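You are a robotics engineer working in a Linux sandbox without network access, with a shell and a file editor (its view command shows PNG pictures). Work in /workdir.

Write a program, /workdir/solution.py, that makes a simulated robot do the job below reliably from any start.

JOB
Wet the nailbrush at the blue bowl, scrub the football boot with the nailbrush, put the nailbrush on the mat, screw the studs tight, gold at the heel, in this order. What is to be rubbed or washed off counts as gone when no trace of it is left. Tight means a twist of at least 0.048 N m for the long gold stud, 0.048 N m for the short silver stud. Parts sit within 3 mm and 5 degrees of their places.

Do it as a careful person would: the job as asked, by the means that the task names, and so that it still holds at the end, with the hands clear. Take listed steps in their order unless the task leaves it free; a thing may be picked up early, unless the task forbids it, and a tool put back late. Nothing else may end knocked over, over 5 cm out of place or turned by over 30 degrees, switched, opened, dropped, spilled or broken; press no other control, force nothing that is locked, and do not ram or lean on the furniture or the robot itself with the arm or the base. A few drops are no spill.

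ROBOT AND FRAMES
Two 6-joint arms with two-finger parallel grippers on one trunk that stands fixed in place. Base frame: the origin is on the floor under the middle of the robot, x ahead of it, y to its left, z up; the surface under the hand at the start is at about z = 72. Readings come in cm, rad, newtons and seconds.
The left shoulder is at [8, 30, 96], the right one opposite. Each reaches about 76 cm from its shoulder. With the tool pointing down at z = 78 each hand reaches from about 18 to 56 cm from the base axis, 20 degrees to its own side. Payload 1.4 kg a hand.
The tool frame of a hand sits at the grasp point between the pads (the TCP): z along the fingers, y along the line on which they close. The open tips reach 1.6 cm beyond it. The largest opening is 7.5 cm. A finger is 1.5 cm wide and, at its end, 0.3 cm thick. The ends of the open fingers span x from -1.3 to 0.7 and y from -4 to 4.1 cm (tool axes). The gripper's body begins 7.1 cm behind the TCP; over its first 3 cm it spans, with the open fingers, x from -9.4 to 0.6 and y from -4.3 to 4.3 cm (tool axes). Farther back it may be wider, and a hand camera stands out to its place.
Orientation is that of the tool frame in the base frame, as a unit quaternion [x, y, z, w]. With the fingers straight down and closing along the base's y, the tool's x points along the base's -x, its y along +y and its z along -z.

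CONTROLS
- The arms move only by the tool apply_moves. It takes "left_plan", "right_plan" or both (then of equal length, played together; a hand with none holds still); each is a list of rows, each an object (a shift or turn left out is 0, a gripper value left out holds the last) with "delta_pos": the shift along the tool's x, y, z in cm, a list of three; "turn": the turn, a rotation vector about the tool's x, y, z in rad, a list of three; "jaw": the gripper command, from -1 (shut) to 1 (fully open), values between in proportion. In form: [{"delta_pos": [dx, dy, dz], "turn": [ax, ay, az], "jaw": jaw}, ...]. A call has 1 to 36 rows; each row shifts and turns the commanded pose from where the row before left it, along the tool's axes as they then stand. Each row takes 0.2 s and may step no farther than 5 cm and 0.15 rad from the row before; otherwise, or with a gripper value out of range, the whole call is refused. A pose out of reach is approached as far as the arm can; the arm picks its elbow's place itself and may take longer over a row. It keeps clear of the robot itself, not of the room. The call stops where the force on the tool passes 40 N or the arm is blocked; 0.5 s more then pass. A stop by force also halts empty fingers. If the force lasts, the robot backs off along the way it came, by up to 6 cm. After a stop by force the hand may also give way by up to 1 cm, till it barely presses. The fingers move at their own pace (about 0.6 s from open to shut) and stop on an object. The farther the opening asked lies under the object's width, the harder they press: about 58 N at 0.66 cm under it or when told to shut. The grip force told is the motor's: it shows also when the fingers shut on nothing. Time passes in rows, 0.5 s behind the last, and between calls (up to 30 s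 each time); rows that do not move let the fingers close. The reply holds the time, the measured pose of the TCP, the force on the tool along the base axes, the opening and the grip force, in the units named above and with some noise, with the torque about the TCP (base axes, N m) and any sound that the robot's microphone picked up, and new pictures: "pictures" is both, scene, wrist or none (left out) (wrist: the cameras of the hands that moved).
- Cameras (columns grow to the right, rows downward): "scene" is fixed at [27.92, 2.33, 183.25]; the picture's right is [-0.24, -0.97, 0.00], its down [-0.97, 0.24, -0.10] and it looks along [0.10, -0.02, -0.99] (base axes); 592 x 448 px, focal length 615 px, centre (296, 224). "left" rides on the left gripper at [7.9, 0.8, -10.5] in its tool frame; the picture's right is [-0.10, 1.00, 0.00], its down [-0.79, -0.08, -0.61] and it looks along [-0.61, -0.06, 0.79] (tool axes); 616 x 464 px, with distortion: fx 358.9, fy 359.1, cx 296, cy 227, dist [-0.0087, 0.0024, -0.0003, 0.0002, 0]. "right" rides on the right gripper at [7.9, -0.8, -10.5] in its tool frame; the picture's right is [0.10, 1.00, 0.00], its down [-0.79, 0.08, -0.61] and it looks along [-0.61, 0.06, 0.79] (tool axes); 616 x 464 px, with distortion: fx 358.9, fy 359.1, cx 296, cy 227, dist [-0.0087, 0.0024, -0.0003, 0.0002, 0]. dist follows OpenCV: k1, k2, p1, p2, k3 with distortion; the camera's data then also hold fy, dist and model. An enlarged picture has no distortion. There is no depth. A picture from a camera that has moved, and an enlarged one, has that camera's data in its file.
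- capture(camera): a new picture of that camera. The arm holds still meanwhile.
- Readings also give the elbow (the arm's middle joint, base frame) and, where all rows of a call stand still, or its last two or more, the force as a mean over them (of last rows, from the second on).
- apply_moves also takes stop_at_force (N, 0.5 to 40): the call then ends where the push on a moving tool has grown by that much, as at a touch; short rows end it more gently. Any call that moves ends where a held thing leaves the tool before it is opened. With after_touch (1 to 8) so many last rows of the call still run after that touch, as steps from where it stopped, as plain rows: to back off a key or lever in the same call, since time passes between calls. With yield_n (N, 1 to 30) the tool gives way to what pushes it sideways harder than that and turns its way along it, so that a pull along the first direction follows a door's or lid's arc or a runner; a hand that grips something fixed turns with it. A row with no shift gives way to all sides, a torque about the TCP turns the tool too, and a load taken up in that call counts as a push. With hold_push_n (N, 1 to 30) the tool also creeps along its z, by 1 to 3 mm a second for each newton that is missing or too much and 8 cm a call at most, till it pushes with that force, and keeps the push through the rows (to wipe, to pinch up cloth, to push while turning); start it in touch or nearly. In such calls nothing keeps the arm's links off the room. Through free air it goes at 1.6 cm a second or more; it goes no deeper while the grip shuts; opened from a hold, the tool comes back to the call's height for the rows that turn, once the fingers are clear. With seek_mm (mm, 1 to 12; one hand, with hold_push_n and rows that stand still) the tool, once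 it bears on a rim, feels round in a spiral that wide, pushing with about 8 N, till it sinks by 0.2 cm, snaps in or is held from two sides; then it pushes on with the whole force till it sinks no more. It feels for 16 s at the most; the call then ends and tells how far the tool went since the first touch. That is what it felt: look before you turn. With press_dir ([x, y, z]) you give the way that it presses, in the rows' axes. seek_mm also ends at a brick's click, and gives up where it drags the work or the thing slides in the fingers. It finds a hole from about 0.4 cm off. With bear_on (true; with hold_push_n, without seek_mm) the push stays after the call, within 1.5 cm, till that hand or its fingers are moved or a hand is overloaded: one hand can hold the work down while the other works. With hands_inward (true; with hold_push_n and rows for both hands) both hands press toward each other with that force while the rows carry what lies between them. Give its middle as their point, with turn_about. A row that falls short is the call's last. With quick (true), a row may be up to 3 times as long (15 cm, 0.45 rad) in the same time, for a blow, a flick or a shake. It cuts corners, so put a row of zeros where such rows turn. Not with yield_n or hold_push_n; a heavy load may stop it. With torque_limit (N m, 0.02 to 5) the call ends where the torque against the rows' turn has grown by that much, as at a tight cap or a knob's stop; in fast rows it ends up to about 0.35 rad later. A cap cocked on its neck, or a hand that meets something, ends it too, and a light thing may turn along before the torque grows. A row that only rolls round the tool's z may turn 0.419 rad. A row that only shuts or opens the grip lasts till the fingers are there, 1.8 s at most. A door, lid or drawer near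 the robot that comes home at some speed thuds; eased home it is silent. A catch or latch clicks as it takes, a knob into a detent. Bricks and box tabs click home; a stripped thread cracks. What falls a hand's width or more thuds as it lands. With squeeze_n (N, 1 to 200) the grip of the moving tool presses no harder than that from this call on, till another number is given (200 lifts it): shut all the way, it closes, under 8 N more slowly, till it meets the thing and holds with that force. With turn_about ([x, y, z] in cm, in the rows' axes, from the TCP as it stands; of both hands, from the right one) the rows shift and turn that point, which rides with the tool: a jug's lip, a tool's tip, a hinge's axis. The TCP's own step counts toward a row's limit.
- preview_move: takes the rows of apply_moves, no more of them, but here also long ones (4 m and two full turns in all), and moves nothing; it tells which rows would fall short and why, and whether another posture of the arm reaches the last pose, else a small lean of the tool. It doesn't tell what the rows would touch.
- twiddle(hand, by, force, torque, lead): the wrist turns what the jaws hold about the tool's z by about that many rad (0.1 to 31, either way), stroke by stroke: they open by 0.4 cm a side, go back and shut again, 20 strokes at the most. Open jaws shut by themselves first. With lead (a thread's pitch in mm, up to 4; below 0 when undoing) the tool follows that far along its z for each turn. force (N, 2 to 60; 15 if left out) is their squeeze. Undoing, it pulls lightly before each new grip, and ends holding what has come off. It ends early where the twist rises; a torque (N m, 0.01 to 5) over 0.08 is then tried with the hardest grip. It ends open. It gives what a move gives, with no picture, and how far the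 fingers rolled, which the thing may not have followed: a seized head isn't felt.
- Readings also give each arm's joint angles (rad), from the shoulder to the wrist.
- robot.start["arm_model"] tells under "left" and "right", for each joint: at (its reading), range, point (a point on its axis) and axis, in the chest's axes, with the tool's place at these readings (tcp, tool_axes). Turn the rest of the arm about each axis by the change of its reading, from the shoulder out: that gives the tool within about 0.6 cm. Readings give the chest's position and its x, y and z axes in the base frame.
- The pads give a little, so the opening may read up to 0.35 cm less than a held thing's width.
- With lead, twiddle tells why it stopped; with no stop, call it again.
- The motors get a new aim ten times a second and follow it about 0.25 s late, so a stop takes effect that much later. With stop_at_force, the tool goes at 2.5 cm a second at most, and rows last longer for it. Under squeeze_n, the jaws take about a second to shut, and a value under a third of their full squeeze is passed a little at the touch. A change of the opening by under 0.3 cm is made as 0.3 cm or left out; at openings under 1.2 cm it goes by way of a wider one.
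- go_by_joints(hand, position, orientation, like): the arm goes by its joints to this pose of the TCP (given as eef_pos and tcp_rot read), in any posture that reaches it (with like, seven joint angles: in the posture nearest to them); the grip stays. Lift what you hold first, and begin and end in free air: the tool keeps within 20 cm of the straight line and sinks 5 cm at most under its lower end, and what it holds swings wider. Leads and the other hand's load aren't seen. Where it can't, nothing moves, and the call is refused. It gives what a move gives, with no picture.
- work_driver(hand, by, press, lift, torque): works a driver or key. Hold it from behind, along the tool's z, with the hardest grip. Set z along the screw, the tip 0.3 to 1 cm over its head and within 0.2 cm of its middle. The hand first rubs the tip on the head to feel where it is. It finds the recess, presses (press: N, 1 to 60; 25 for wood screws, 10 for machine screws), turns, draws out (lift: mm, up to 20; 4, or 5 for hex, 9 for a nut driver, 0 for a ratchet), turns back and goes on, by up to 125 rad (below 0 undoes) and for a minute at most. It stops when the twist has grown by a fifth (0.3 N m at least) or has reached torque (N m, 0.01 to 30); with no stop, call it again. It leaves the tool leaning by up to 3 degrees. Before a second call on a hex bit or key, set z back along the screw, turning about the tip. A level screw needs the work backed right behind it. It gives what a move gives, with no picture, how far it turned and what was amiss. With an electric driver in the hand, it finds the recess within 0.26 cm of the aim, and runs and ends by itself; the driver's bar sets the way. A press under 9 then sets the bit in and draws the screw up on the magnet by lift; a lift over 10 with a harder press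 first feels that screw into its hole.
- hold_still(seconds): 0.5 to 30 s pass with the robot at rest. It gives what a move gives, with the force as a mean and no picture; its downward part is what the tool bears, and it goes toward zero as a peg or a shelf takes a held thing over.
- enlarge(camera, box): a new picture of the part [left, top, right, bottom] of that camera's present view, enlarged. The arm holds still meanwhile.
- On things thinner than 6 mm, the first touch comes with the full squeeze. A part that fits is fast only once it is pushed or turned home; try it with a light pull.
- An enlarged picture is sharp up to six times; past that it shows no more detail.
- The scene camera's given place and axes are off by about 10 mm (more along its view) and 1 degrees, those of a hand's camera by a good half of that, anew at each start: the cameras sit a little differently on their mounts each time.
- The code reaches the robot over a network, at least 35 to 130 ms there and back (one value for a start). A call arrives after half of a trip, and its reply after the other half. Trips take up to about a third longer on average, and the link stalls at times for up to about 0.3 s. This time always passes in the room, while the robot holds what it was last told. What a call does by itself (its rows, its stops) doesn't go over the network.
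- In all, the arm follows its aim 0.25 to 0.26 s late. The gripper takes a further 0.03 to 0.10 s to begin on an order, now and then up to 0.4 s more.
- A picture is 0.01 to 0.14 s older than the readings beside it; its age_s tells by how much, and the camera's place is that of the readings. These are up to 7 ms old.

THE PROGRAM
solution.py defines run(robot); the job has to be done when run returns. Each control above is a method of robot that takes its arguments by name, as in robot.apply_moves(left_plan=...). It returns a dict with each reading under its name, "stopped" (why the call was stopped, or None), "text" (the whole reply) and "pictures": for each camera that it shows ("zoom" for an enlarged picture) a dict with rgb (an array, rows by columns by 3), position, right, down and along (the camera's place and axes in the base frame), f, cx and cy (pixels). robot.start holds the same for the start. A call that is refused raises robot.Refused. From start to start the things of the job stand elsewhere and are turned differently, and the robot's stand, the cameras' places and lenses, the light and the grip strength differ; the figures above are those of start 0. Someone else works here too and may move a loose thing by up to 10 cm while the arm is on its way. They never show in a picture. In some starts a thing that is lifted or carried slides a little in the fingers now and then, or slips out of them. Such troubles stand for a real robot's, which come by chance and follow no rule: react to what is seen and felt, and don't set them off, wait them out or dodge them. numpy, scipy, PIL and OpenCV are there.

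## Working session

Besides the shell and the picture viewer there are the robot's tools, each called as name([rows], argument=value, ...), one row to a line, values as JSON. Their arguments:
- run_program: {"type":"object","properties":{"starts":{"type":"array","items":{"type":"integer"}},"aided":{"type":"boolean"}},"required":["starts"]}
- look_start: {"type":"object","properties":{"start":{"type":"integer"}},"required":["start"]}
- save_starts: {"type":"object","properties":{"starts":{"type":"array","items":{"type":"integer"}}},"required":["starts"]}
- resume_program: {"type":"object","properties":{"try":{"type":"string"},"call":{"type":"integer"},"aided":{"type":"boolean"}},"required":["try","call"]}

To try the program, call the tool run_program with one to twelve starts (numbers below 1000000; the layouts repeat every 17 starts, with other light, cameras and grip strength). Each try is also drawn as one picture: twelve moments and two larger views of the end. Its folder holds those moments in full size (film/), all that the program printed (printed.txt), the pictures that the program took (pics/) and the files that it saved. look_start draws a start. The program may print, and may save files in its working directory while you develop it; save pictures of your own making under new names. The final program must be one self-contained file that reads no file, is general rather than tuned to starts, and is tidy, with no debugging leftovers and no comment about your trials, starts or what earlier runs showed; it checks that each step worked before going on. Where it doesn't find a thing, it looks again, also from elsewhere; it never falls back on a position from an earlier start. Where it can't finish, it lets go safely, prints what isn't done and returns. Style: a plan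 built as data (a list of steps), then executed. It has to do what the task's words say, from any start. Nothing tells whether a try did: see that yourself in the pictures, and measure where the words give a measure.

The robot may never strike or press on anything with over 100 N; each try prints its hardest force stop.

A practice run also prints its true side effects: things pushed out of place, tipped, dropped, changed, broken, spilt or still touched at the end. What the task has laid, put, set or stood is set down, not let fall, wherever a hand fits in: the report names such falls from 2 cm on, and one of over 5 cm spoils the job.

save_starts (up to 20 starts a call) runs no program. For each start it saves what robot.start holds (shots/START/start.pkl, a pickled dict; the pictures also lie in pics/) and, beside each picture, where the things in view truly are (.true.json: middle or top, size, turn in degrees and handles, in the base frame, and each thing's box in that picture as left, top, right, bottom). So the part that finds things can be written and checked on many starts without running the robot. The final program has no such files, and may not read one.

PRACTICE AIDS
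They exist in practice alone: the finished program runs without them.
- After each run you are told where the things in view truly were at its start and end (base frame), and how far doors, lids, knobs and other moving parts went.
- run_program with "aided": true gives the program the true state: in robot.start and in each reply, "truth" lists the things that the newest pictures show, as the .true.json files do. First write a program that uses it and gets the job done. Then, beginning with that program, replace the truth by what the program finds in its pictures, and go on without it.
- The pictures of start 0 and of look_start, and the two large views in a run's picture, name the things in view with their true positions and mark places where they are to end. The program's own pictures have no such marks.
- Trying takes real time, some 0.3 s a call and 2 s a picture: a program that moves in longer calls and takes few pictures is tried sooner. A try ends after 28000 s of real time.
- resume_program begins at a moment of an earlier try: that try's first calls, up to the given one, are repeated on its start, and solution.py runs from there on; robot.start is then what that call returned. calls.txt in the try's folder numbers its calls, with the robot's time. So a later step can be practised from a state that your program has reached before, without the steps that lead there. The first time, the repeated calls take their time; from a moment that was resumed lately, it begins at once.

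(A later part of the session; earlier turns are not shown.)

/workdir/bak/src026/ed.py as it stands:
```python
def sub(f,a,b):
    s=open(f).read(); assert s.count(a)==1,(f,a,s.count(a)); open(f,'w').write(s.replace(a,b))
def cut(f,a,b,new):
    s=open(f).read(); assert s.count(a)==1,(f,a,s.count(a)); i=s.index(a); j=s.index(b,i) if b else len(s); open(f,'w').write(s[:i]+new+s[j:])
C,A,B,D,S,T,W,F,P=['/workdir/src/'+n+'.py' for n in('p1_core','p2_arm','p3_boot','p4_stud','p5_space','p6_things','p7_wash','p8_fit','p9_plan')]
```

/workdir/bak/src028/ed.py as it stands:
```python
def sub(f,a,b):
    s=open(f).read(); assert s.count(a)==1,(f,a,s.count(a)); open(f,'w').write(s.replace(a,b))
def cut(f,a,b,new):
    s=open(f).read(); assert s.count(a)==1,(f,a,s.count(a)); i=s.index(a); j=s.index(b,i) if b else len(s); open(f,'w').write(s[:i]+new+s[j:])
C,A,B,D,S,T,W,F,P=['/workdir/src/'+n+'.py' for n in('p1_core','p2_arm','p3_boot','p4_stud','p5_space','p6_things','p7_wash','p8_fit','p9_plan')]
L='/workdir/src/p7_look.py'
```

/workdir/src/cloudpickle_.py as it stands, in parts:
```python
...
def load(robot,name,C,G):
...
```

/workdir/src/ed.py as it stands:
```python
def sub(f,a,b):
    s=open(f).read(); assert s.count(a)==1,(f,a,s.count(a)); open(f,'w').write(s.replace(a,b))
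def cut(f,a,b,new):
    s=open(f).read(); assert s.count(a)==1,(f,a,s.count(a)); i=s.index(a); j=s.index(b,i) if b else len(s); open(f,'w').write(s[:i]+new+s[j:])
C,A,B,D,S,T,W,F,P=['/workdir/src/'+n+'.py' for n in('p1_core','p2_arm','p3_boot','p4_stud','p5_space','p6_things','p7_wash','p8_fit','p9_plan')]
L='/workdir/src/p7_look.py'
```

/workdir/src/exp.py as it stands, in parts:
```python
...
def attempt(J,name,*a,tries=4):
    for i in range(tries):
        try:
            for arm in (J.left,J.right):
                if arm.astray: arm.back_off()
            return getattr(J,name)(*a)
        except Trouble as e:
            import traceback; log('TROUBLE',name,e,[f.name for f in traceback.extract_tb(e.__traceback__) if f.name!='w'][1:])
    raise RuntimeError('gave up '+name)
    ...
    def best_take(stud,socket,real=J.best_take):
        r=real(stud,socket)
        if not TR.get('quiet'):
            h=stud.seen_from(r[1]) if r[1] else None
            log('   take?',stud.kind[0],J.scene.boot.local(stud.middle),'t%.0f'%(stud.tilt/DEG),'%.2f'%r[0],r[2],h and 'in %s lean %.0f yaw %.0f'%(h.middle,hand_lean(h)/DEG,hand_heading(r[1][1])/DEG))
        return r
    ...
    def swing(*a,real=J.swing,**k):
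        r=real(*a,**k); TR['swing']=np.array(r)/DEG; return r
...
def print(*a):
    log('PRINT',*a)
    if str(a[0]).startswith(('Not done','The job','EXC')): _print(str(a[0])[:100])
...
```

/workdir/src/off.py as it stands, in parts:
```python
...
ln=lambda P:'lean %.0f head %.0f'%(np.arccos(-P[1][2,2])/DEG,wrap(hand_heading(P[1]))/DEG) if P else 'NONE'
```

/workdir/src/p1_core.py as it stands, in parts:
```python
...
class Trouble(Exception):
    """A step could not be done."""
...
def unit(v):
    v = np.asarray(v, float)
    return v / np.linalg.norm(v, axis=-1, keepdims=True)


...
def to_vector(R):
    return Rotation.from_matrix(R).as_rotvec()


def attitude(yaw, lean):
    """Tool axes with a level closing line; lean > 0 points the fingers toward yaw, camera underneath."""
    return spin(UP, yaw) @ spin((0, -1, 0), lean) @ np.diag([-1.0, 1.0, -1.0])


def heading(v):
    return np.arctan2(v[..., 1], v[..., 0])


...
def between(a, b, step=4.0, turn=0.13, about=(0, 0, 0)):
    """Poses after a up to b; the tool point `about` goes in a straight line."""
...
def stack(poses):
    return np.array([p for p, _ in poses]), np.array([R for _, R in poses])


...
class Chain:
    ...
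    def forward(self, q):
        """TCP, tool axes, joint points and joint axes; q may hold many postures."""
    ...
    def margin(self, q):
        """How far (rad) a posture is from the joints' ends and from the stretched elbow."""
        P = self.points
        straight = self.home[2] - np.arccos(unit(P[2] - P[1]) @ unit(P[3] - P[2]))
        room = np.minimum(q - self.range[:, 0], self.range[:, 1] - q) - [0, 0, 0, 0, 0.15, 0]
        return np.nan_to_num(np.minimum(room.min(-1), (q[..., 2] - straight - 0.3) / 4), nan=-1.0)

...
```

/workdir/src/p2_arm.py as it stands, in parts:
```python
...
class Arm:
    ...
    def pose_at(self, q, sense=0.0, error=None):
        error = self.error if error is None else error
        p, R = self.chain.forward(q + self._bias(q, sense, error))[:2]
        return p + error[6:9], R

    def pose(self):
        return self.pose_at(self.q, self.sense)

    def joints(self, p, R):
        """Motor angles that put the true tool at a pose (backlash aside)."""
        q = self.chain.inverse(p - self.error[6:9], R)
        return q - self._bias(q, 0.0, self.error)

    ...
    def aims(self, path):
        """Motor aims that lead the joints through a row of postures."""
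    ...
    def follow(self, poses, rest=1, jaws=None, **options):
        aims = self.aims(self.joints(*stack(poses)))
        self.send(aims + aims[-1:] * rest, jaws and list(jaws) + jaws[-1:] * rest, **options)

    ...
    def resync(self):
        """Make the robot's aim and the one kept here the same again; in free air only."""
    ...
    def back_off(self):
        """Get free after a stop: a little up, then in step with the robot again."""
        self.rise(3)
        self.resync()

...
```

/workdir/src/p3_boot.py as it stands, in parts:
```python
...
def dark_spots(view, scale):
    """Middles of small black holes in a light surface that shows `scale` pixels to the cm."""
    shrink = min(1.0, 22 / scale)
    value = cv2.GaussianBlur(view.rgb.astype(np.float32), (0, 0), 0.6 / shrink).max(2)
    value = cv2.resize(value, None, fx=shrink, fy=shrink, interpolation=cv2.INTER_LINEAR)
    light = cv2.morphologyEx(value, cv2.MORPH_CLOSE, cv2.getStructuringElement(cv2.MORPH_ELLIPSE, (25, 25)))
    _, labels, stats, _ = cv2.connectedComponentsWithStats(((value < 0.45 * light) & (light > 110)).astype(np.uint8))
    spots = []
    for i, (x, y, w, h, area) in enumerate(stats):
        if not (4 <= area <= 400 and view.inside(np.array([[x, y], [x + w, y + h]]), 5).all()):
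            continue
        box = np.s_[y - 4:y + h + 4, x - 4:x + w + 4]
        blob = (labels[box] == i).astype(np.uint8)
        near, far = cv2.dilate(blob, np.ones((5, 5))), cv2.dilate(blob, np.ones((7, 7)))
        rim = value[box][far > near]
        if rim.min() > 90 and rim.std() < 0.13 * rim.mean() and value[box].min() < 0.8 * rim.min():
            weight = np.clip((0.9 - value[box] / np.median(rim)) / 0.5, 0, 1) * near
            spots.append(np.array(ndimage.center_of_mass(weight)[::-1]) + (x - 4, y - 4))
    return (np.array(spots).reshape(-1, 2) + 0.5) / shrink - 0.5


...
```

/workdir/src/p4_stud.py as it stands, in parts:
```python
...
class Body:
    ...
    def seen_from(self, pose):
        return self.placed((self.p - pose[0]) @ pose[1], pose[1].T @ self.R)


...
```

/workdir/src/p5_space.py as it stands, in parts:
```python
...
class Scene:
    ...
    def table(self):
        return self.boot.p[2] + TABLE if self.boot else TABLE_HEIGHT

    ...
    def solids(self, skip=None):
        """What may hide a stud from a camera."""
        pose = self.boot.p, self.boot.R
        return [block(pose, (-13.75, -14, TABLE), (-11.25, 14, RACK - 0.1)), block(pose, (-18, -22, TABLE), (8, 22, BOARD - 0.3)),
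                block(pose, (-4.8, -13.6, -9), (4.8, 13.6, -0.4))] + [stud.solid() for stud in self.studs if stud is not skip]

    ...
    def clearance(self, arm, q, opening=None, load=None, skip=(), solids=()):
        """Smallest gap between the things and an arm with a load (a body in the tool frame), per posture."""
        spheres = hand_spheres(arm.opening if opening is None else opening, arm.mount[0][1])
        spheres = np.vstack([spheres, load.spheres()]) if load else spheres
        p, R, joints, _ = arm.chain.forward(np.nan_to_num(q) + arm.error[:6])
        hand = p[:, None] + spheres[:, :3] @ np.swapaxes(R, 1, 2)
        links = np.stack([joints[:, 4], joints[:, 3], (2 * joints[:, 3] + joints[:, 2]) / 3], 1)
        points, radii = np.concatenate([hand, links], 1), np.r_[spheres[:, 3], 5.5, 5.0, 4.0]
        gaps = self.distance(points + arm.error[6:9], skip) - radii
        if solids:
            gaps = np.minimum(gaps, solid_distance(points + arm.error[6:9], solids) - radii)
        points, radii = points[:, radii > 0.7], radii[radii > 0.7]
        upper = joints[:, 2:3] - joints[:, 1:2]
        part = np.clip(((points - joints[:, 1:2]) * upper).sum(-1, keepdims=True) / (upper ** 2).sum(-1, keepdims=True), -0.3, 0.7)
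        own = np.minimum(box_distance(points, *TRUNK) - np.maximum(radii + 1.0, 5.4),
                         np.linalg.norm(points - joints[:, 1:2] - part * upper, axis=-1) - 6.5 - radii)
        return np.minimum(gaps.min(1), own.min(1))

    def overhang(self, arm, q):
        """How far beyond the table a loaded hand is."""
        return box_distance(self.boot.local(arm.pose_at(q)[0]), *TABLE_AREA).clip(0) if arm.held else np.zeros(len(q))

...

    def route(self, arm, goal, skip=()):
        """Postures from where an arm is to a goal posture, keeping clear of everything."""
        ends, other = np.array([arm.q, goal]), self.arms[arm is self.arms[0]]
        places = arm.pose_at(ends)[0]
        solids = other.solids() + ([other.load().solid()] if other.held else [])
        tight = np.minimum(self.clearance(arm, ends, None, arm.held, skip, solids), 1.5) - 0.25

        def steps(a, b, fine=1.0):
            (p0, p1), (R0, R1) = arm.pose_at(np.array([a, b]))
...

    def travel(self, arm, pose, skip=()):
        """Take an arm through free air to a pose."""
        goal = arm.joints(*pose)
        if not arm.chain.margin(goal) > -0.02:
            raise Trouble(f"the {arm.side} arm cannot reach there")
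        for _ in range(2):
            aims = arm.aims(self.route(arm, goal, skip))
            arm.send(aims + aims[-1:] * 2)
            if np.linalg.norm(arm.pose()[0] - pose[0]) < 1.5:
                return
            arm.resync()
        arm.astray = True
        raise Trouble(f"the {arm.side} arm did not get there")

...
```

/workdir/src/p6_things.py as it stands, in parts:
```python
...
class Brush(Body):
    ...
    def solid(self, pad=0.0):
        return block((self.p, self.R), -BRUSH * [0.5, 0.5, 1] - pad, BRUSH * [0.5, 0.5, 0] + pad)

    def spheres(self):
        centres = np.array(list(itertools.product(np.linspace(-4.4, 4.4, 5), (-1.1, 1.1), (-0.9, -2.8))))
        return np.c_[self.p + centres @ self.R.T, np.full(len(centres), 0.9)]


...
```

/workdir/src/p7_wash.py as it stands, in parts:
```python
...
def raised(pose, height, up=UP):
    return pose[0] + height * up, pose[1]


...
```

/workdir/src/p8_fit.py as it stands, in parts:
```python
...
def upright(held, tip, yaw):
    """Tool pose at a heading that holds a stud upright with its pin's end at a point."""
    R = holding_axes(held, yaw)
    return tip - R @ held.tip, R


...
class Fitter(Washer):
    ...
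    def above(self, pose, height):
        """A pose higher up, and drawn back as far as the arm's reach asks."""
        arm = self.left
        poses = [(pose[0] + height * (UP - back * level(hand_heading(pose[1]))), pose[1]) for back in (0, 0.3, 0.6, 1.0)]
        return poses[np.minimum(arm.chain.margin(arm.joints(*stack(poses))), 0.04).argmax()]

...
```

```bash
cd /workdir; python3 - <<'E'
exec(open('src/ed.py').read())
sub(S,'''        p, R, joints, _ = arm.chain.forward(np.nan_to_num(q) + arm.error[:6])
''','''        p, R, joints, axes = arm.chain.forward(np.nan_to_num(q) + arm.error[:6])
''')
sub(S,'''        links = np.stack([joints[:, 4], joints[:, 3], (2 * joints[:, 3] + joints[:, 2]) / 3], 1)
        points, radii = np.concatenate([hand, links], 1), np.r_[spheres[:, 3], 5.5, 5.0, 4.0]
''','''        motor = joints[:, 4] + 2.5 * axes[:, 4] * np.sign(((joints[:, 4] - joints[:, 5]) * axes[:, 4]).sum(1, keepdims=True))
        links = np.stack([motor, joints[:, 4], joints[:, 3], (2 * joints[:, 3] + joints[:, 2]) / 3], 1)
        points, radii = np.concatenate([hand, links], 1), np.r_[spheres[:, 3], 5.0, 5.5, 5.0, 4.0]
''')
cut(S,"    def route(self, arm, goal, skip=()):","    def travel(",'''    def get_free(self, arm):
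        """After a stop: move a little the way that gains most room, and get in step with the robot again."""
        p, R = arm.pose()
        inward = unit((arm.base - p) * [1, 1, 0])
        ways = [between((p, R), (p + 3 * unit(way), R), 1.1)
                for way in (UP, UP + 0.5 * inward, UP - 0.5 * inward, UP - R[:, 2], -R[:, 2], UP + 2 * inward, inward)]
        q = arm.joints(*stack(sum(ways, [])))
        room = np.where(arm.chain.margin(q) > -0.02, np.minimum(self.clearance(arm, q, None, arm.held), 0.5), -9).reshape(len(ways), -1)
        if room.min(1).max() > -9:
            arm.follow(ways[(room.min(1) + room[:, -1] - 0.03 * np.arange(len(ways))).argmax()])
        arm.resync()

''')
sub(S,"aims = arm.aims(self.route(arm, goal, skip))","aims = arm.aims(Route(self, arm, goal, skip).plan())")
s=open(S).read()
s+='''

class Route:
    """A way through free air from where an arm is to a goal posture."""

    WEIGHTS = np.array([2, 2, 1.5, 1, 1, 0.7])

    def __init__(self, scene, arm, goal, skip):
        self.scene, self.arm, self.skip, self.ends = scene, arm, skip, np.array([arm.q, goal])
        other = scene.arms[arm is scene.arms[0]]
        self.solids = other.solids() + ([other.load().solid()] if other.held else [])
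        self.places = arm.pose_at(self.ends)[0]
        self.tight = np.minimum(self.gaps(self.ends), 1.5) - 0.25
        self.wanted = 2.0                   # the gap (cm) to be kept from 10 cm beyond the ends on

    def gaps(self, q):
        return self.scene.clearance(self.arm, q, None, self.arm.held, self.skip, self.solids)

    def free(self, q):
        away = np.linalg.norm(self.arm.pose_at(q)[0][:, None] - self.places, axis=2)
        return self.gaps(q) > np.minimum((self.tight + 0.1 * self.wanted * away).min(1), self.wanted)

    def steps(self, a, b, fine=1.0):
        (p0, p1), (R0, R1) = self.arm.pose_at(np.array([a, b]))
        size = max(np.linalg.norm(p1 - p0) / 3.5, np.linalg.norm(to_vector(R0.T @ R1)) / 0.125, abs(b - a).max() / 0.14)
        n = max(1, int(np.ceil(size * fine)))
        return a + (b - a) * np.arange(1, n + 1)[:, None] / n

    def likely_stops(self):
        """Postures above and behind the ends, and high over the table."""
        arm, stops = self.arm, []
        for p, R in zip(*arm.pose_at(np.vstack([self.ends, self.ends.mean(0)]))):
            inward = unit((arm.base - p) * [1, 1, 0])
            for shift in (4 * UP, 9 * UP, 17 * UP, -5 * R[:, 2], -12 * R[:, 2], 10 * UP + 6 * inward, 20 * UP + 8 * inward):
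                stops.append(arm.joints(p + shift, R))
            for radius, height in ((36, 98), (48, 98), (42, 110)):
                stops.append(arm.joints(arm.base * [1, 1, 0] - radius * inward + height * UP, attitude(heading(-inward), 0.6)))
        stops = np.array(stops)
        return list(stops[(arm.chain.margin(stops) > 0.03) & self.free(np.nan_to_num(stops))])

    def random_stops(self):
        """Postures that join the ends, found by growing a tree of free moves from each of them."""
        chance, trees = np.random.default_rng(0), [[[end]] for end in self.ends]

        def grow(tree, target):
            branch = min(tree, key=lambda branch: np.linalg.norm((branch[-1] - target) * self.WEIGHTS))
            path = self.steps(branch[-1], target, 2.5)
            count = np.r_[self.free(path), False].argmin()
            if count < len(path):
                count = count * 3 // 4
            if count:
                tree.append(branch + [path[count - 1]])
            return count / len(path)

        for _ in range(900):
            trees.reverse()
            target = trees[0][chance.integers(len(trees[0]))][-1] + chance.uniform(0.1, 0.7) * chance.normal(size=6) / self.WEIGHTS
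            if self.arm.chain.margin(target) > 0.02 and grow(trees[0], target) and grow(trees[1], trees[0][-1][-1]) == 1:
                return trees[0][-1][1:] + trees[1][-1][1:]
        return []

    def shortest(self, stops):
        """The postures along the shortest free way by some stops, or None."""
        nodes = np.vstack([self.ends, *stops])
        cost = np.linalg.norm((nodes[:, None] - nodes) * self.WEIGHTS, axis=2) + 0.1
        cost[:, 2:] += 0.2 * self.scene.overhang(self.arm, nodes)[2:]
        queue, done = [(0.0, 0.0, (0,))], set()
        while queue:
            _, spent, chain = heapq.heappop(queue)
            last = chain[-1]
            if last in done or (len(chain) > 1 and not self.free(self.steps(nodes[chain[-2]], nodes[last], 2.5)).all()):
                continue
            if last == 1:
                return np.vstack([self.steps(nodes[i], nodes[j]) for i, j in zip(chain, chain[1:])])
            done.add(last)
            for i in set(range(len(nodes))) - done:
                heapq.heappush(queue, (spent + cost[last, i] + cost[i, 1] * (i != 1), spent + cost[last, i], chain + (i,)))

    def plan(self):
        path = self.shortest(self.likely_stops()) if self.tight[1] > -0.9 else None
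        for wanted in (1.8, 0.9) if self.tight[1] > -0.9 else ():
            if path is None:
                self.wanted = wanted
                stops = self.random_stops()
                self.wanted -= 0.15
                self.tight -= 0.03
                path = self.shortest(stops + self.likely_stops())
        if path is None:
            self.arm.astray = self.tight[0] < 1
            raise Trouble(f"there is no free way for the {self.arm.side} arm")
        return path
'''
open(S,'w').write(s)
sub(B,'''            spots.append(np.array(ndimage.center_of_mass(weight)[::-1]) + (x - 4, y - 4))''','''            spots.append(np.array(ndimage.center_of_mass(weight + 1e-6 * blob)[::-1]) + (x - 4, y - 4))''')
sub(P,'''            if arm.astray:
                arm.back_off()
''','''            if arm.astray:
                self.scene.get_free(arm)
''')
E
grep -n 'back_off' src/p*.py; grep FROZEN runs/028_start105/log.txt | sed -n 8,11p
cat > /tmp/t4.py <<'E'
exec(open('/workdir/src/off.py').read()); import cloudpickle_ as cp
J=cp.load(None,'/workdir/runs/028_start105/state09.pkl',Worker,globals()); sc=J.scene; arm=J.left
st=[s for s in sc.studs if s.p[0]>46 and s.p[2]<80][0]
d,g,o=J.best_take(st,2); print(d,ln(g)); arm.opening=3.1
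def go(pose):
    t=time.time(); r=Route(sc,arm,arm.joints(*pose),())
    try: path=r.plan()
    except Trouble as e: print(e,time.time()-t,r.tight); return
    print(len(path),'%.1fs'%(time.time()-t),r.tight,r.wanted); print(np.c_[arm.pose_at(path)[0],r.gaps(path)][::2].T); arm.q=path[-1]
go(raised(g,2.6))
arm.q=arm.joints(*raised(g,3)); sc.studs.remove(st); arm.held=st.seen_from(g); arm.opening=1.8
seat=sc.boot.sockets[2]; high=J.swing(seat,lambda yaw: upright(arm.held,seat,yaw))[1]
go(J.above(upright(arm.held,seat,high),4))
J=cp.load(None,'/workdir/runs/028_start105/state10.pkl',Worker,globals()); sc=J.scene; arm=J.left
go(J.above(upright(arm.held,seat,high),4))
E
python3 /tmp/t4.py
```

```text
src/p2_arm.py:242:    def back_off(self):
src/p8_fit.py:381:            arm.back_off()
src/p9_plan.py:41:            arm.back_off()
FROZEN state08.pkl at call 336
FROZEN state09.pkl at call 510
FROZEN state10.pkl at call 554
FROZEN state11.pkl at call 560
3.014698737812534 lean 50 head 44
15 0.1s [1.25 0.12] 2.0
[[45.67 44.79 43.76 42.51 40.63 43.49 45.86 47.61]
 [ 5.53  4.69  4.17  1.77 -2.56 -3.13 -2.88 -1.78]
 [91.34 92.3  93.67 94.15 93.31 88.45 83.01 77.18]
 [ 2.02  3.02  4.8   6.34  8.49  4.19  2.26  0.37]]
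21 0.3s [0.35 1.22] 1.6500000000000001
[[ 48.04  48.89  49.61  50.09  50.25  52.15  53.32  53.71  53.34  52.22  52.21]
 [ -3.81  -8.   -12.23 -16.35 -20.18 -14.41  -8.28  -1.9    4.56  10.95  10.95]
 [ 78.05  79.59  81.96  85.13  89.05  90.07  91.24  92.62  94.22  96.09  92.08]
 [  0.89   2.31   4.63   6.25  10.08   8.17   7.85   5.2    4.37   7.82   3.86]]
24 0.3s [1.01 1.22] 1.6500000000000001
[[47.77 47.03 46.3  45.62 45.02 44.48 43.99 45.45 46.91 48.41 49.93 51.47]
 [-2.48 -2.29 -1.97 -1.48 -0.84 -0.11  0.65  2.4   4.2   6.05  7.97  9.94]
 [86.15 87.84 89.75 91.79 93.87 95.94 98.   96.39 94.98 93.8  92.86 92.22]
 [ 1.33  1.61  2.69  4.19  5.99  7.79  9.42  7.    5.04  4.06  3.38  3.83]]
```

```bash
cd /workdir; ls; wc -l src/p*.py; cat solution.py; cat src/dev.py; cat src/ed.py
```

```text
bak
full.py
layouts.pkl
lg.sh
pics
runs
sheet.py
shots
solution.py
src
start0
studR.pkl
v
   239 src/p1_core.py
   284 src/p2_arm.py
   126 src/p3_boot.py
   263 src/p4_stud.py
   252 src/p5_space.py
   204 src/p6_things.py
   306 src/p7_look.py
   411 src/p7_wash.py
   390 src/p8_fit.py
    78 src/p9_plan.py
  2553 total
import sys; sys.path.insert(0,'/workdir/src')
import dev,pickle,time; dev.load(globals()); exec(open('/workdir/src/exp.py').read())
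@guard
def run(robot):
    J=Worker(robot); spy_all(robot,J); J.carry_out(make_plan(J))
"""dev helpers: load parts as one namespace, logging robot wrapper"""
import glob, os, pickle, time, sys
os.environ.setdefault('OMP_NUM_THREADS','1'); os.environ.setdefault('OPENBLAS_NUM_THREADS','1')
def source():
    return ''.join(open(f).read() for f in sorted(glob.glob('/workdir/src/p[0-9]_*.py')))
def load(g):
    for f in sorted(glob.glob('/workdir/src/p[0-9]_*.py')):
        exec(compile(open(f).read(), f, 'exec'), g)
    g['np'].set_printoptions(linewidth=220, suppress=True, precision=2)
def sub(f,a,b):
    s=open(f).read(); assert s.count(a)==1,(f,a,s.count(a)); open(f,'w').write(s.replace(a,b))
def cut(f,a,b,new):
    s=open(f).read(); assert s.count(a)==1,(f,a,s.count(a)); i=s.index(a); j=s.index(b,i) if b else len(s); open(f,'w').write(s[:i]+new+s[j:])
C,A,B,D,S,T,W,F,P=['/workdir/src/'+n+'.py' for n in('p1_core','p2_arm','p3_boot','p4_stud','p5_space','p6_things','p7_wash','p8_fit','p9_plan')]
L='/workdir/src/p7_look.py'
```

```bash
cd /workdir; cat src/p1_core.py src/p2_arm.py
```

```text
import collections
import copy
import heapq
import itertools

import cv2
import numpy as np
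from scipy import ndimage
from scipy.linalg import block_diag
from scipy.optimize import least_squares
from scipy.spatial.transform import Rotation
from scipy.special import ndtr

UP = np.array([0.0, 0.0, 1.0])
DEG = np.pi / 180


class Trouble(Exception):
    """A step could not be done."""


class Stopped(Trouble):
    """The robot ended a move early."""


# ---------------------------------------------------------------- geometry

def unit(v):
    v = np.asarray(v, float)
    return v / np.linalg.norm(v, axis=-1, keepdims=True)


def wrap(angle, period=2 * np.pi):
    return (angle + period / 2) % period - period / 2


def spin(axis, angle):
    """Rotation matrices about one unit axis, for one angle or an array of them."""
    x, y, z = axis
    k = np.array([[0, -z, y], [z, 0, -x], [-y, x, 0]], float)
    a = np.asarray(angle, float)[..., None, None]
    return np.eye(3) + np.sin(a) * k + (1 - np.cos(a)) * (k @ k)


def from_vector(v):
    return Rotation.from_rotvec(v).as_matrix()


def to_vector(R):
    return Rotation.from_matrix(R).as_rotvec()


def attitude(yaw, lean):
    """Tool axes with a level closing line; lean > 0 points the fingers toward yaw, camera underneath."""
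    return spin(UP, yaw) @ spin((0, -1, 0), lean) @ np.diag([-1.0, 1.0, -1.0])


def heading(v):
    return np.arctan2(v[..., 1], v[..., 0])


def level(yaw):
    yaw = np.asarray(yaw, float)
    return np.stack([np.cos(yaw), np.sin(yaw), 0 * yaw], -1)


def between(a, b, step=4.0, turn=0.13, about=(0, 0, 0)):
    """Poses after a up to b; the tool point `about` goes in a straight line."""
    (p0, R0), (p1, R1) = a, b
    s0, s1 = p0 + R0 @ about, p1 + R1 @ about
    v = to_vector(R0.T @ R1)
    n = max(1, int(np.ceil(max(np.linalg.norm(s1 - s0) / step, np.linalg.norm(v) / turn))))
    t = np.arange(1, n + 1)[:, None] / n
    R = R0 @ from_vector(t * v)
    return list(zip(s0 + t * (s1 - s0) - R @ about, R))


def stack(poses):
    return np.array([p for p, _ in poses]), np.array([R for _, R in poses])


def hidden(points, eye, solid):
    """Which points a convex solid (plane normals, offsets) hides from the eye."""
    normals, offsets = solid
    outside, rate = points @ normals.T - offsets, (eye - points) @ normals.T
    t = -outside / np.where(abs(rate) < 1e-9, 1e-9, rate)
    return np.where(rate < 0, t, 0).max(1).clip(0) < np.where(rate >= 0, t, 1).min(1).clip(None, 1)


def block(pose, low, high):
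    """A box as a convex solid."""
    normals = np.vstack([pose[1].T, -pose[1].T])
    return normals, normals @ pose[0] + np.r_[high, -np.asarray(low)]


def solid_distance(points, solids):
    """About how far points lie outside the nearest of some convex solids."""
    return np.min([((points @ normals.T - offsets) / np.linalg.norm(normals, axis=1)).max(-1) for normals, offsets in solids], 0)


def crossing(eyes, places):
    """The point nearest to the lines of sight from some eyes to some places, and near the places."""
    across = [np.eye(3) - 0.999 * np.outer(ray, ray) for ray in unit(np.subtract(places, eyes))]
    return np.linalg.solve(sum(across), sum(a @ place for a, place in zip(across, places)))


# ---------------------------------------------------------------- cameras

class View:
    """A picture with the pose and lens of its camera, and the solids that hide parts of it."""

    def __init__(self, picture, pose=None, solids=()):
        self.rgb, self.solids = picture["rgb"], list(solids)
        self.focal = np.array([picture["f"], picture.get("fy", picture["f"])])
        self.centre = np.array([picture["cx"], picture["cy"]])
        self.dist = np.array(picture.get("dist", np.zeros(5)), float)
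        u, _, vt = np.linalg.svd(np.array([picture[k] for k in ("right", "down", "along")], float).T)
        self.p, self.R = pose or (np.array(picture["position"], float), u @ vt)
        self.size = np.array(self.rgb.shape[1::-1])

    def _bend(self, xy):
        r2 = np.minimum((xy ** 2).sum(-1, keepdims=True), 2.0)
        return 1 + self.dist[0] * r2 + self.dist[1] * r2 ** 2

    def pixels(self, points):
        d = (np.asarray(points, float) - self.p) @ self.R
        xy = d[..., :2] / np.maximum(d[..., 2:], 0.1)
        return xy * self._bend(xy) * self.focal + self.centre

    def slopes(self, pixels):
        xy = (np.asarray(pixels, float) - self.centre) / self.focal
        return xy / self._bend(xy)

    def rays(self, pixels):
        xy = self.slopes(pixels)
        return unit(np.concatenate([xy, np.ones_like(xy[..., :1])], -1)) @ self.R.T

    def on_plane(self, pixels, z):
        d = self.rays(pixels)
        return self.p + d * (z - self.p[2]) / np.minimum(d[..., 2:], -1e-3)

    def inside(self, pixels, border=0):
        return ((pixels >= border) & (pixels <= self.size - 1 - border)).all(-1)

    def shows(self, points, solids=()):
        keep = self.inside(self.pixels(points), 3) & ((points - self.p) @ self.R[:, 2] > 1)
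        for solid in (*self.solids, *solids):
            keep[keep] = ~hidden(points[keep], self.p, solid)
        return keep

    def colours(self, points, grain):
        """Colours at a sheet of points that lie `grain` cm apart."""
        blur = np.clip(0.4 * grain * self.focal[0] / np.linalg.norm(points.mean((0, 1)) - self.p), 0.5, 2.5)
        at = self.pixels(points).astype(np.float32)
        return cv2.remap(cv2.GaussianBlur(self.rgb.astype(np.float32), (0, 0), blur), at[..., 0], at[..., 1],
                         cv2.INTER_LINEAR, borderMode=cv2.BORDER_REPLICATE)

    def scale(self, point):
        """Pixels per cm at a point."""
        return self.focal[0] / ((point - self.p) @ self.R[:, 2])


# ---------------------------------------------------------------- arm kinematics

class Chain:
    """Nominal kinematics: a swivel, three parallel joints and a two-axis wrist."""

    def __init__(self, model, chest):
        self.index = [i for i, (lo, hi) in enumerate(model["range"]) if hi > lo]
        self.home = np.array(model["at"])[self.index]
        self.range = np.array(model["range"])[self.index]
        self.points = np.array(model["point"])[self.index] + chest
        self.axes = unit(np.array(model["axis"])[self.index])
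        self.tcp = np.array(model["tcp"]) + chest
        u, _, vt = np.linalg.svd(np.array(model["tool_axes"]).T)
        self.tool = u @ vt
        P, A = self.points, self.axes
        self.wrist = P[4] + A[4] * ((P[5] - P[4]) @ A[4])
        self.out = np.cross(A[1], UP)

    def forward(self, q):
        """TCP, tool axes, joint points and joint axes; q may hold many postures."""
        q = np.asarray(q, float)
        R, t = np.eye(3), np.zeros(3)
        points, axes = [], []
        for i, (point, axis) in enumerate(zip(self.points, self.axes)):
            place = R @ point + t
            R = R @ spin(axis, q[..., i] - self.home[i])
            t = place - R @ point
            points.append(place + 0 * t)
            axes.append(R @ axis)
        return R @ self.tcp + t, R @ self.tool, np.stack(points, -2), np.stack(axes, -2)

    def jacobian(self, q, about=(0, 0, 0)):
        p, R, points, axes = self.forward(q)
        return np.vstack([np.cross(axes, p + R @ about - points).T, axes.T])

    def inverse(self, p, R):
        """Joint angles with the elbow up; NaN where the pose is out of reach."""
        P, A = self.points, self.axes

        def flat(v):
            return v @ self.out + 1j * v[..., 2]

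        def swept(axis, a, b):
            return np.arctan2(np.cross(a, b) @ axis, (a * b).sum(-1) - (a @ axis) * (b @ axis))

        wrist = p + R @ (self.tool.T @ (self.wrist - self.tcp))
        swivel = swept(A[0], self.wrist - P[0], wrist - P[0])
        back = spin(A[0], -swivel)
        rest = back @ R @ self.tool.T
        roll_axis = rest @ A[5]
        side = np.cross(A[4], A[5]) @ A[1]
        yaw = (np.arcsin(np.clip(roll_axis @ A[1], -1, 1)) - np.arcsin(A[5] @ A[1])) * np.sign(side)
        yawed = spin(A[4], yaw)
        pitch = swept(A[1], yawed @ A[5], roll_axis)
        pitched = spin(A[1], pitch)
        roll = swept(A[5], A[4], np.swapaxes(pitched @ yawed, -1, -2) @ rest @ A[4])
        wrist = (back @ (wrist - P[0])[..., None])[..., 0] + P[0]
        span = flat(wrist - pitched @ (self.wrist - P[3]) - P[1])
        upper, fore = flat(P[2] - P[1]), flat(P[3] - P[2])
        cosine = (abs(span) ** 2 - abs(upper) ** 2 - abs(fore) ** 2) / (2 * abs(upper) * abs(fore))
        fold = np.where(abs(cosine) < 1, np.arccos(np.clip(cosine, -1, 1)), np.nan)
        elbow = fold + np.angle(fore / upper)
        shoulder = np.angle((upper + fore * np.exp(-1j * elbow)) * np.conj(span))
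        return self.home + np.stack([swivel, shoulder, elbow, wrap(pitch - shoulder - elbow), yaw, roll], -1)

    def margin(self, q):
        """How far (rad) a posture is from the joints' ends and from the stretched elbow."""
        P = self.points
        straight = self.home[2] - np.arccos(unit(P[2] - P[1]) @ unit(P[3] - P[2]))
        room = np.minimum(q - self.range[:, 0], self.range[:, 1] - q) - [0, 0, 0, 0, 0.15, 0]
        return np.nan_to_num(np.minimum(room.min(-1), (q[..., 2] - straight - 0.3) / 4), nan=-1.0)

    def shoulder_load(self, q):
        """Rough gravity torque (N m) at the shoulder."""
        _, _, P, A = self.forward(q)
        lever = ((P - P[..., 1:2, :]) * np.cross(A[..., 1:2, :], UP)).sum(-1)
        return 0.098 * (1.1 * lever[..., 2] + 0.5 * lever[..., 3] + 1.4 * lever[..., 5])


# ---------------------------------------------------------------- one soft arm with its camera

TIP = np.array([0.55, 0.0, 1.5])          # fingertip corner that the hand camera sees, tool frame
TIP_HALF = 0.13                           # from the pad to the middle of that corner
FULL_OPENING = 7.5
BACKLASH = np.array([0.17, 0.06, 0.04, 0.04, 0.1, 0.08]) * DEG
STICKING = np.array([2.2, 3.0, 3.0, 3.0, 2.5, 2.5]) * 1e-3
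GIVE = 1 / np.array([80, 80, 80, 15, 10, 10])      # rad per N m
# Unknowns of the calibration: joint zeros, foot shift, camera shift, camera turn, sag, backlash.
SPREAD = np.r_[[0.04] * 6, [2.0] * 3, [0.8] * 3, [0.012] * 3, 0.0005, [0.0008] * 6]


def hand_solids(pose, opening):
    """The palm and the fingers as convex solids, for what they hide from a camera."""
    solids = [block(pose, (-9.6, -6, -12), (0.8, 6, -5.0))]
    for side in (-1, 1):
        normals = np.array([[0, -side, 0], [0, side, 0.42], [0, 0, 1], [1, 0, 0.03], [-1, 0, 0.7], [0, 0, -1]])
        offsets = np.array([0.03 - opening / 2, opening / 2 + 1.1, 1.68, 0.72, 2.1, 5.1])
        normals = normals @ pose[1].T
        solids.append((normals, offsets + normals @ pose[0]))
    return solids


def wrist_solids(pose):
    return [block(pose, (-9.6, -5, -19), (1, 5, -9)), block(pose, (0, -2.5, -14), (10, 2.5, -9))]


class Arm:
    """Moves the true fingertips through true poses, in spite of friction and wrong joint zeros."""

    def __init__(self, robot, side):
        self.robot, self.side = robot, side
        start = robot.start
        self.chain = Chain(start["arm_model"][side], np.array(start["chest position"]))
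        self.base = self.chain.points[0]
        self.error = np.zeros(len(SPREAD))
        self.friction = np.array([[5.0, 2.4, 18.0, 13.0, 11.0, 11.0], [5.0, 2.2, 14.0, 13.0, 11.0, 11.0]]) * 1e-3
        self.sense = np.zeros(6)
        self.sightings = []
        self.tips = self.held = None
        self.jaw, self.astray = 1.0, False
        self.q = self.chain.home
        self._read(start)
        self.aim = self.q.copy()
        view = View(start["pictures"][side])
        p, R = self.chain.forward(self.q)[:2]
        self.mount = R.T @ (view.p - p), R.T @ view.R
        self.lens = view
        self.brightest = np.zeros(view.rgb.shape[:2], np.uint8)

    # -- model

    def _read(self, reply):
        self.reply = reply
        q = np.array(reply[self.side + "_joint angles"])[self.chain.index]
        J = self.chain.jacobian(q)[:3]
        miss = np.array(reply[self.side + "_eef_pos"]) - self.chain.forward(q)[0]
        q = q + J.T @ np.linalg.solve(J @ J.T + 500 * np.eye(3), miss)
        self.moved, self.q = q - self.q, q
        self.opening = reply[self.side + "_opening"]
        self.force = np.array(reply.get(self.side + "_mean force", reply[self.side + "_contact_force"]))
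        return reply

    def _bias(self, q, sense, error):
        bias = error[:6] - (BACKLASH + error[16:]) * sense + 0 * q
        bias[..., 1] += error[15] * (self.chain.shoulder_load(q) - 8)
        return bias

    def pose_at(self, q, sense=0.0, error=None):
        error = self.error if error is None else error
        p, R = self.chain.forward(q + self._bias(q, sense, error))[:2]
        return p + error[6:9], R

    def pose(self):
        return self.pose_at(self.q, self.sense)

    def joints(self, p, R):
        """Motor angles that put the true tool at a pose (backlash aside)."""
        q = self.chain.inverse(p - self.error[6:9], R)
        return q - self._bias(q, 0.0, self.error)

    def camera(self, pose=None, error=None):
        """Pose of the hand camera for a pose of the tool; in the tool's own frame without one."""
        error = self.error if error is None else error
        p, R = pose or (np.zeros(3), np.eye(3))
        return p + R @ (self.mount[0] + error[9:12]), R @ self.mount[1] @ from_vector(error[12:15])

    def calibrate(self):
        """Fit the arm's and the camera's errors to all landmarks seen so far and to the fingertips."""
        seen = self.sightings[-24:] + self.sightings[:-24][:12]
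        q, sense = np.array([s[0] for s in seen]), np.array([s[1] for s in seen])

        def slopes(points, p, R):
            d = (points - p) @ R
            return (d[:, :2] / d[:, 2:]).ravel()

        whiten = []
        for (_, _, points, _, noise), p, R in zip(seen, *self.camera(self.pose_at(q, sense))):
            here = slopes(points, p, R)
            play = [slopes(points, p + d, R) - here for d in 0.035 * np.eye(3)]
            play += [slopes(points, p, from_vector(d) @ R) - here for d in 0.0015 * np.eye(3)]
            spread = np.array(play).T @ np.array(play) + noise ** 2 * np.eye(len(here))
            whiten.append(np.linalg.inv(np.linalg.cholesky(spread)))
        tips = TIP + np.outer([-1, 1], [0, FULL_OPENING / 2 + TIP_HALF, 0])

        def misfit(x):
            error = x * SPREAD
            cameras = zip(*self.camera(self.pose_at(q, sense, error), error))
            parts = [w @ (slopes(s[2], *c) - s[3].ravel()) for w, s, c in zip(whiten, seen, cameras)]
            if self.tips is not None:
                parts.append((slopes(tips, *self.camera(None, error)) - self.tips.ravel()) / 0.0005)
            return np.concatenate(parts + [x])

        fit = least_squares(misfit, self.error / SPREAD, loss="soft_l1", f_scale=2.5, max_nfev=15)
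        self.error = fit.x * SPREAD
        return float(np.sqrt(np.mean(fit.fun ** 2)))

    # -- pictures

    def view(self, picture):
        return View(picture, self.camera(self.pose()), hand_solids(self.pose(), self.opening))

    def solids(self, pad=0.0):
        """The hand and the links as convex solids."""
        joints = self.chain.forward(self.q + self.error[:6])[2] + self.error[6:9]
        solids = hand_solids(self.pose(), self.opening) + wrist_solids(self.pose())
        for a, b in zip(joints[1:4], joints[2:5]):
            R = Rotation.align_vectors([unit(b - a)], [UP])[0].as_matrix()
            solids.append(block((a, R), (-4, -4, -3), (4, 4, np.linalg.norm(b - a) + 3)))
        return [(normals, offsets + pad) for normals, offsets in solids]

    def in_view(self, points):
        """Which points of the tool frame the hand camera shows, with room to spare."""
        self.lens.p, self.lens.R = self.camera()
        rows, columns = np.mgrid[:self.lens.size[1]:8, :self.lens.size[0]:8]
        far = self.lens.p + 30 * self.lens.rays(np.stack([columns.ravel(), rows.ravel()], -1))
        solids = hand_solids((np.zeros(3), np.eye(3)), self.opening) + ([self.held.solid()] if self.held else [])
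        free = ndimage.binary_erosion(self.lens.shows(far, solids).reshape(rows.shape), iterations=2)
        at = np.clip(np.round(self.lens.pixels(points) / 8).astype(int), 0, np.array(free.shape[::-1]) - 1)
        return free[at[..., 1], at[..., 0]]

    def look(self):
        view = self.view(self.robot.capture(camera=self.side)["pictures"][self.side])
        if self.opening > FULL_OPENING - 0.1:
            self.brightest = np.maximum(self.brightest, view.rgb.max(2))
        if self.held:
            view.solids.append(self.load().solid())
        return view

    def load(self):
        return self.held.carried(self.pose())

    def zoom(self, point, width):
        """An enlarged picture about `width` cm wide around a point."""
        self.lens.p, self.lens.R = self.camera(self.pose())
        size = self.lens.size
        half = size / 2 * np.clip(width * self.lens.scale(point) / size[0], 1 / 6, 1.0)
        middle = np.clip(self.lens.pixels(point), half, size - half)
        box = [float(v) for v in np.r_[middle - half, middle + half]]
        return self.view(self.robot.enlarge(camera=self.side, box=box)["pictures"]["zoom"])

    # -- motion

    def _drag(self, q, sense):
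        """How far the aim has to lead each joint to keep it moving."""
        drag = np.where(sense < 0, self.friction[0], self.friction[1]) * sense
        drag[..., 1] *= np.maximum(self.chain.shoulder_load(q), 3.0)
        return drag

    def _rows(self, aims, jaws):
        rows, last = [], self.chain.forward(self.aim)[:2]
        for pose, jaw in zip(zip(*self.chain.forward(np.array(aims))[:2]), jaws):
            for p, R in between(last, pose, 4.9, 0.148):
                rows.append({"delta_pos": (last[1].T @ (p - last[0])).tolist(),
                             "turn": to_vector(last[1].T @ R).tolist(), "jaw": float(jaw)})
                last = p, R
        return rows

    def send(self, aims, jaws=None, **options):
        """Play motor aims, one to a row."""
        jaws = [self.jaw] * len(aims) if jaws is None else jaws
        rows = self._rows(aims, jaws)
        for first in range(0, len(rows), 36):
            reply = self._read(self.robot.apply_moves(**{self.side + "_plan": rows[first:first + 36]}, **options))
            if reply["stopped"]:
                self.aim, self.jaw, self.astray = self.q.copy(), jaws[-1], True
                raise Stopped(reply["stopped"])
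        self.aim, self.jaw = np.array(aims[-1]), jaws[-1]
        ahead = (self.aim - self.q) / (0.6 * self._drag(self.q, np.ones(6)))
        self.sense = np.where(abs(self.moved) > 0.001, np.clip(ahead, -1, 1), self.sense)

    def aims(self, path):
        """Motor aims that lead the joints through a row of postures."""
        if not (self.chain.margin(path) > -0.02).all():
            raise Trouble(f"the {self.side} arm cannot reach there")
        lash = BACKLASH + self.error[16:]
        sense, last, aims = self.sense, self.q - lash * self.sense, []
        for q in path:
            sense = np.clip(sense + (q - last) / 0.002, -1, 1)
            aims.append(q + lash * sense + self._drag(q, sense))
            last = q
        return list(np.clip(aims, self.chain.range[:, 0] + 0.003, self.chain.range[:, 1] - 0.003))

    def follow(self, poses, rest=1, jaws=None, **options):
        aims = self.aims(self.joints(*stack(poses)))
        self.send(aims + aims[-1:] * rest, jaws and list(jaws) + jaws[-1:] * rest, **options)

    def push(self, poses, forces, about):
        """Go through poses while the tool point `about` pushes with a force (N) at each."""
        path = self.joints(*stack(poses))
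        give = [GIVE * (force @ self.chain.jacobian(q, about)[:3]) / 100 for q, force in zip(path, forces)]
        self.send(list(np.clip(np.add(self.aims(path), give), *(self.chain.range + [0.003, -0.003]).T)))

    def line(self, pose, step=4.0, turn=0.13, about=(0, 0, 0), **options):
        self.follow(between(self.pose(), pose, step, turn, about), **options)

    def set_opening(self, width, rest=2, **options):
        self.jaw = float(np.clip(2 * width / FULL_OPENING - 1, -1, 1))
        self.send([self.aim] * rest, **options)

    def rise(self, height, step=1.2):
        """Go up, or where the arm cannot, as nearly up as it can."""
        p, R = self.pose()
        inward = unit((self.base - p) * [1, 1, 0])
        for way in (UP, UP + 0.5 * inward, UP - 0.5 * inward, UP - R[:, 2], UP + inward, UP - inward, 0.5 * UP):
            poses = between((p, R), (p + height * way, R), step)
            if (self.chain.margin(self.joints(*stack(poses))) > -0.02).all():
                return self.follow(poses)

    def resync(self):
        """Make the robot's aim and the one kept here the same again; in free air only."""
        self.aim = np.clip(self.q, self.chain.range[:, 0] + 0.01, self.chain.range[:, 1] - 0.01)
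        p, R = self.chain.forward(self.aim)[:2]
        like = np.zeros(7)
        like[self.chain.index] = self.aim
        self._read(self.robot.go_by_joints(hand=self.side, position=p.tolist(), like=like.tolist(),
                                           orientation=Rotation.from_matrix(R).as_quat().tolist()))
        self.astray = False

    def back_off(self):
        """Get free after a stop: a little up, then in step with the robot again."""
        self.rise(3)
        self.resync()

    def nudge(self, miss, about, weight):
        """A small correction by as few joints as will do, since each of them sticks and slips."""
        A, b = weight @ self.chain.jacobian(self.q, about), weight @ miss
        best = (b @ b * 0.8, np.zeros(6))
        doubt = STICKING + 0.5 * BACKLASH
        for used in itertools.product((False, True), repeat=6):
            used, step = np.array(used), np.zeros(6)
            if used.any():
                B = A[:, used]
                step[used] = np.linalg.solve(B.T @ B + 2 * np.eye(used.sum()), B.T @ b)
                cost = ((A @ step - b) ** 2).sum() + 0.3 * ((B * doubt[used]) ** 2).sum()
                best = min(best, (cost, step), key=lambda c: c[0])
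        step = best[1]
        if not step.any():
            return False
        sense = np.where(step != 0, np.sign(step), self.sense)
        lead = self._drag(self.q, sense)
        stuck = (sense * (self.aim - self.q) > 0.6 * abs(lead)) & (abs(self.moved) < 0.0007)
        lead = np.where(stuck, sense * np.maximum(abs(lead), abs(self.aim - self.q)), lead)
        step = step + (BACKLASH + self.error[16:]) * (sense - self.sense)
        self.send([self.q + np.where(step != 0, step + lead, 0.2 * lead)] * 2)
        return True

    def relax(self, rest=1, **options):
        """Take the lead off the joints, so that they do not creep on."""
        self.send([self.q + 0.2 * self._drag(self.q, self.sense)] * rest, **options)

    def settle(self, pose, about=(0, 0, 0), within=(0.1, 0.1, 0.1), axes=np.eye(3), tries=6):
        """Bring the tool point `about` to its place in a pose, within tolerances along the given axes."""
        weight = np.zeros((6, 6))
        weight[:3, :3], weight[3:, 3:] = (axes * (0.1 / np.array(within))).T, np.diag([2.5, 2.5, 2.0])
        for attempt in range(tries + 1):
            p, R = self.pose()
            miss = np.r_[pose[0] - p + (pose[1] - R) @ about, to_vector(pose[1] @ R.T)]
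            if abs(weight @ miss).max() < 0.1:
                return True
            if attempt == tries or not self.nudge(miss, about, weight):
                return False
```

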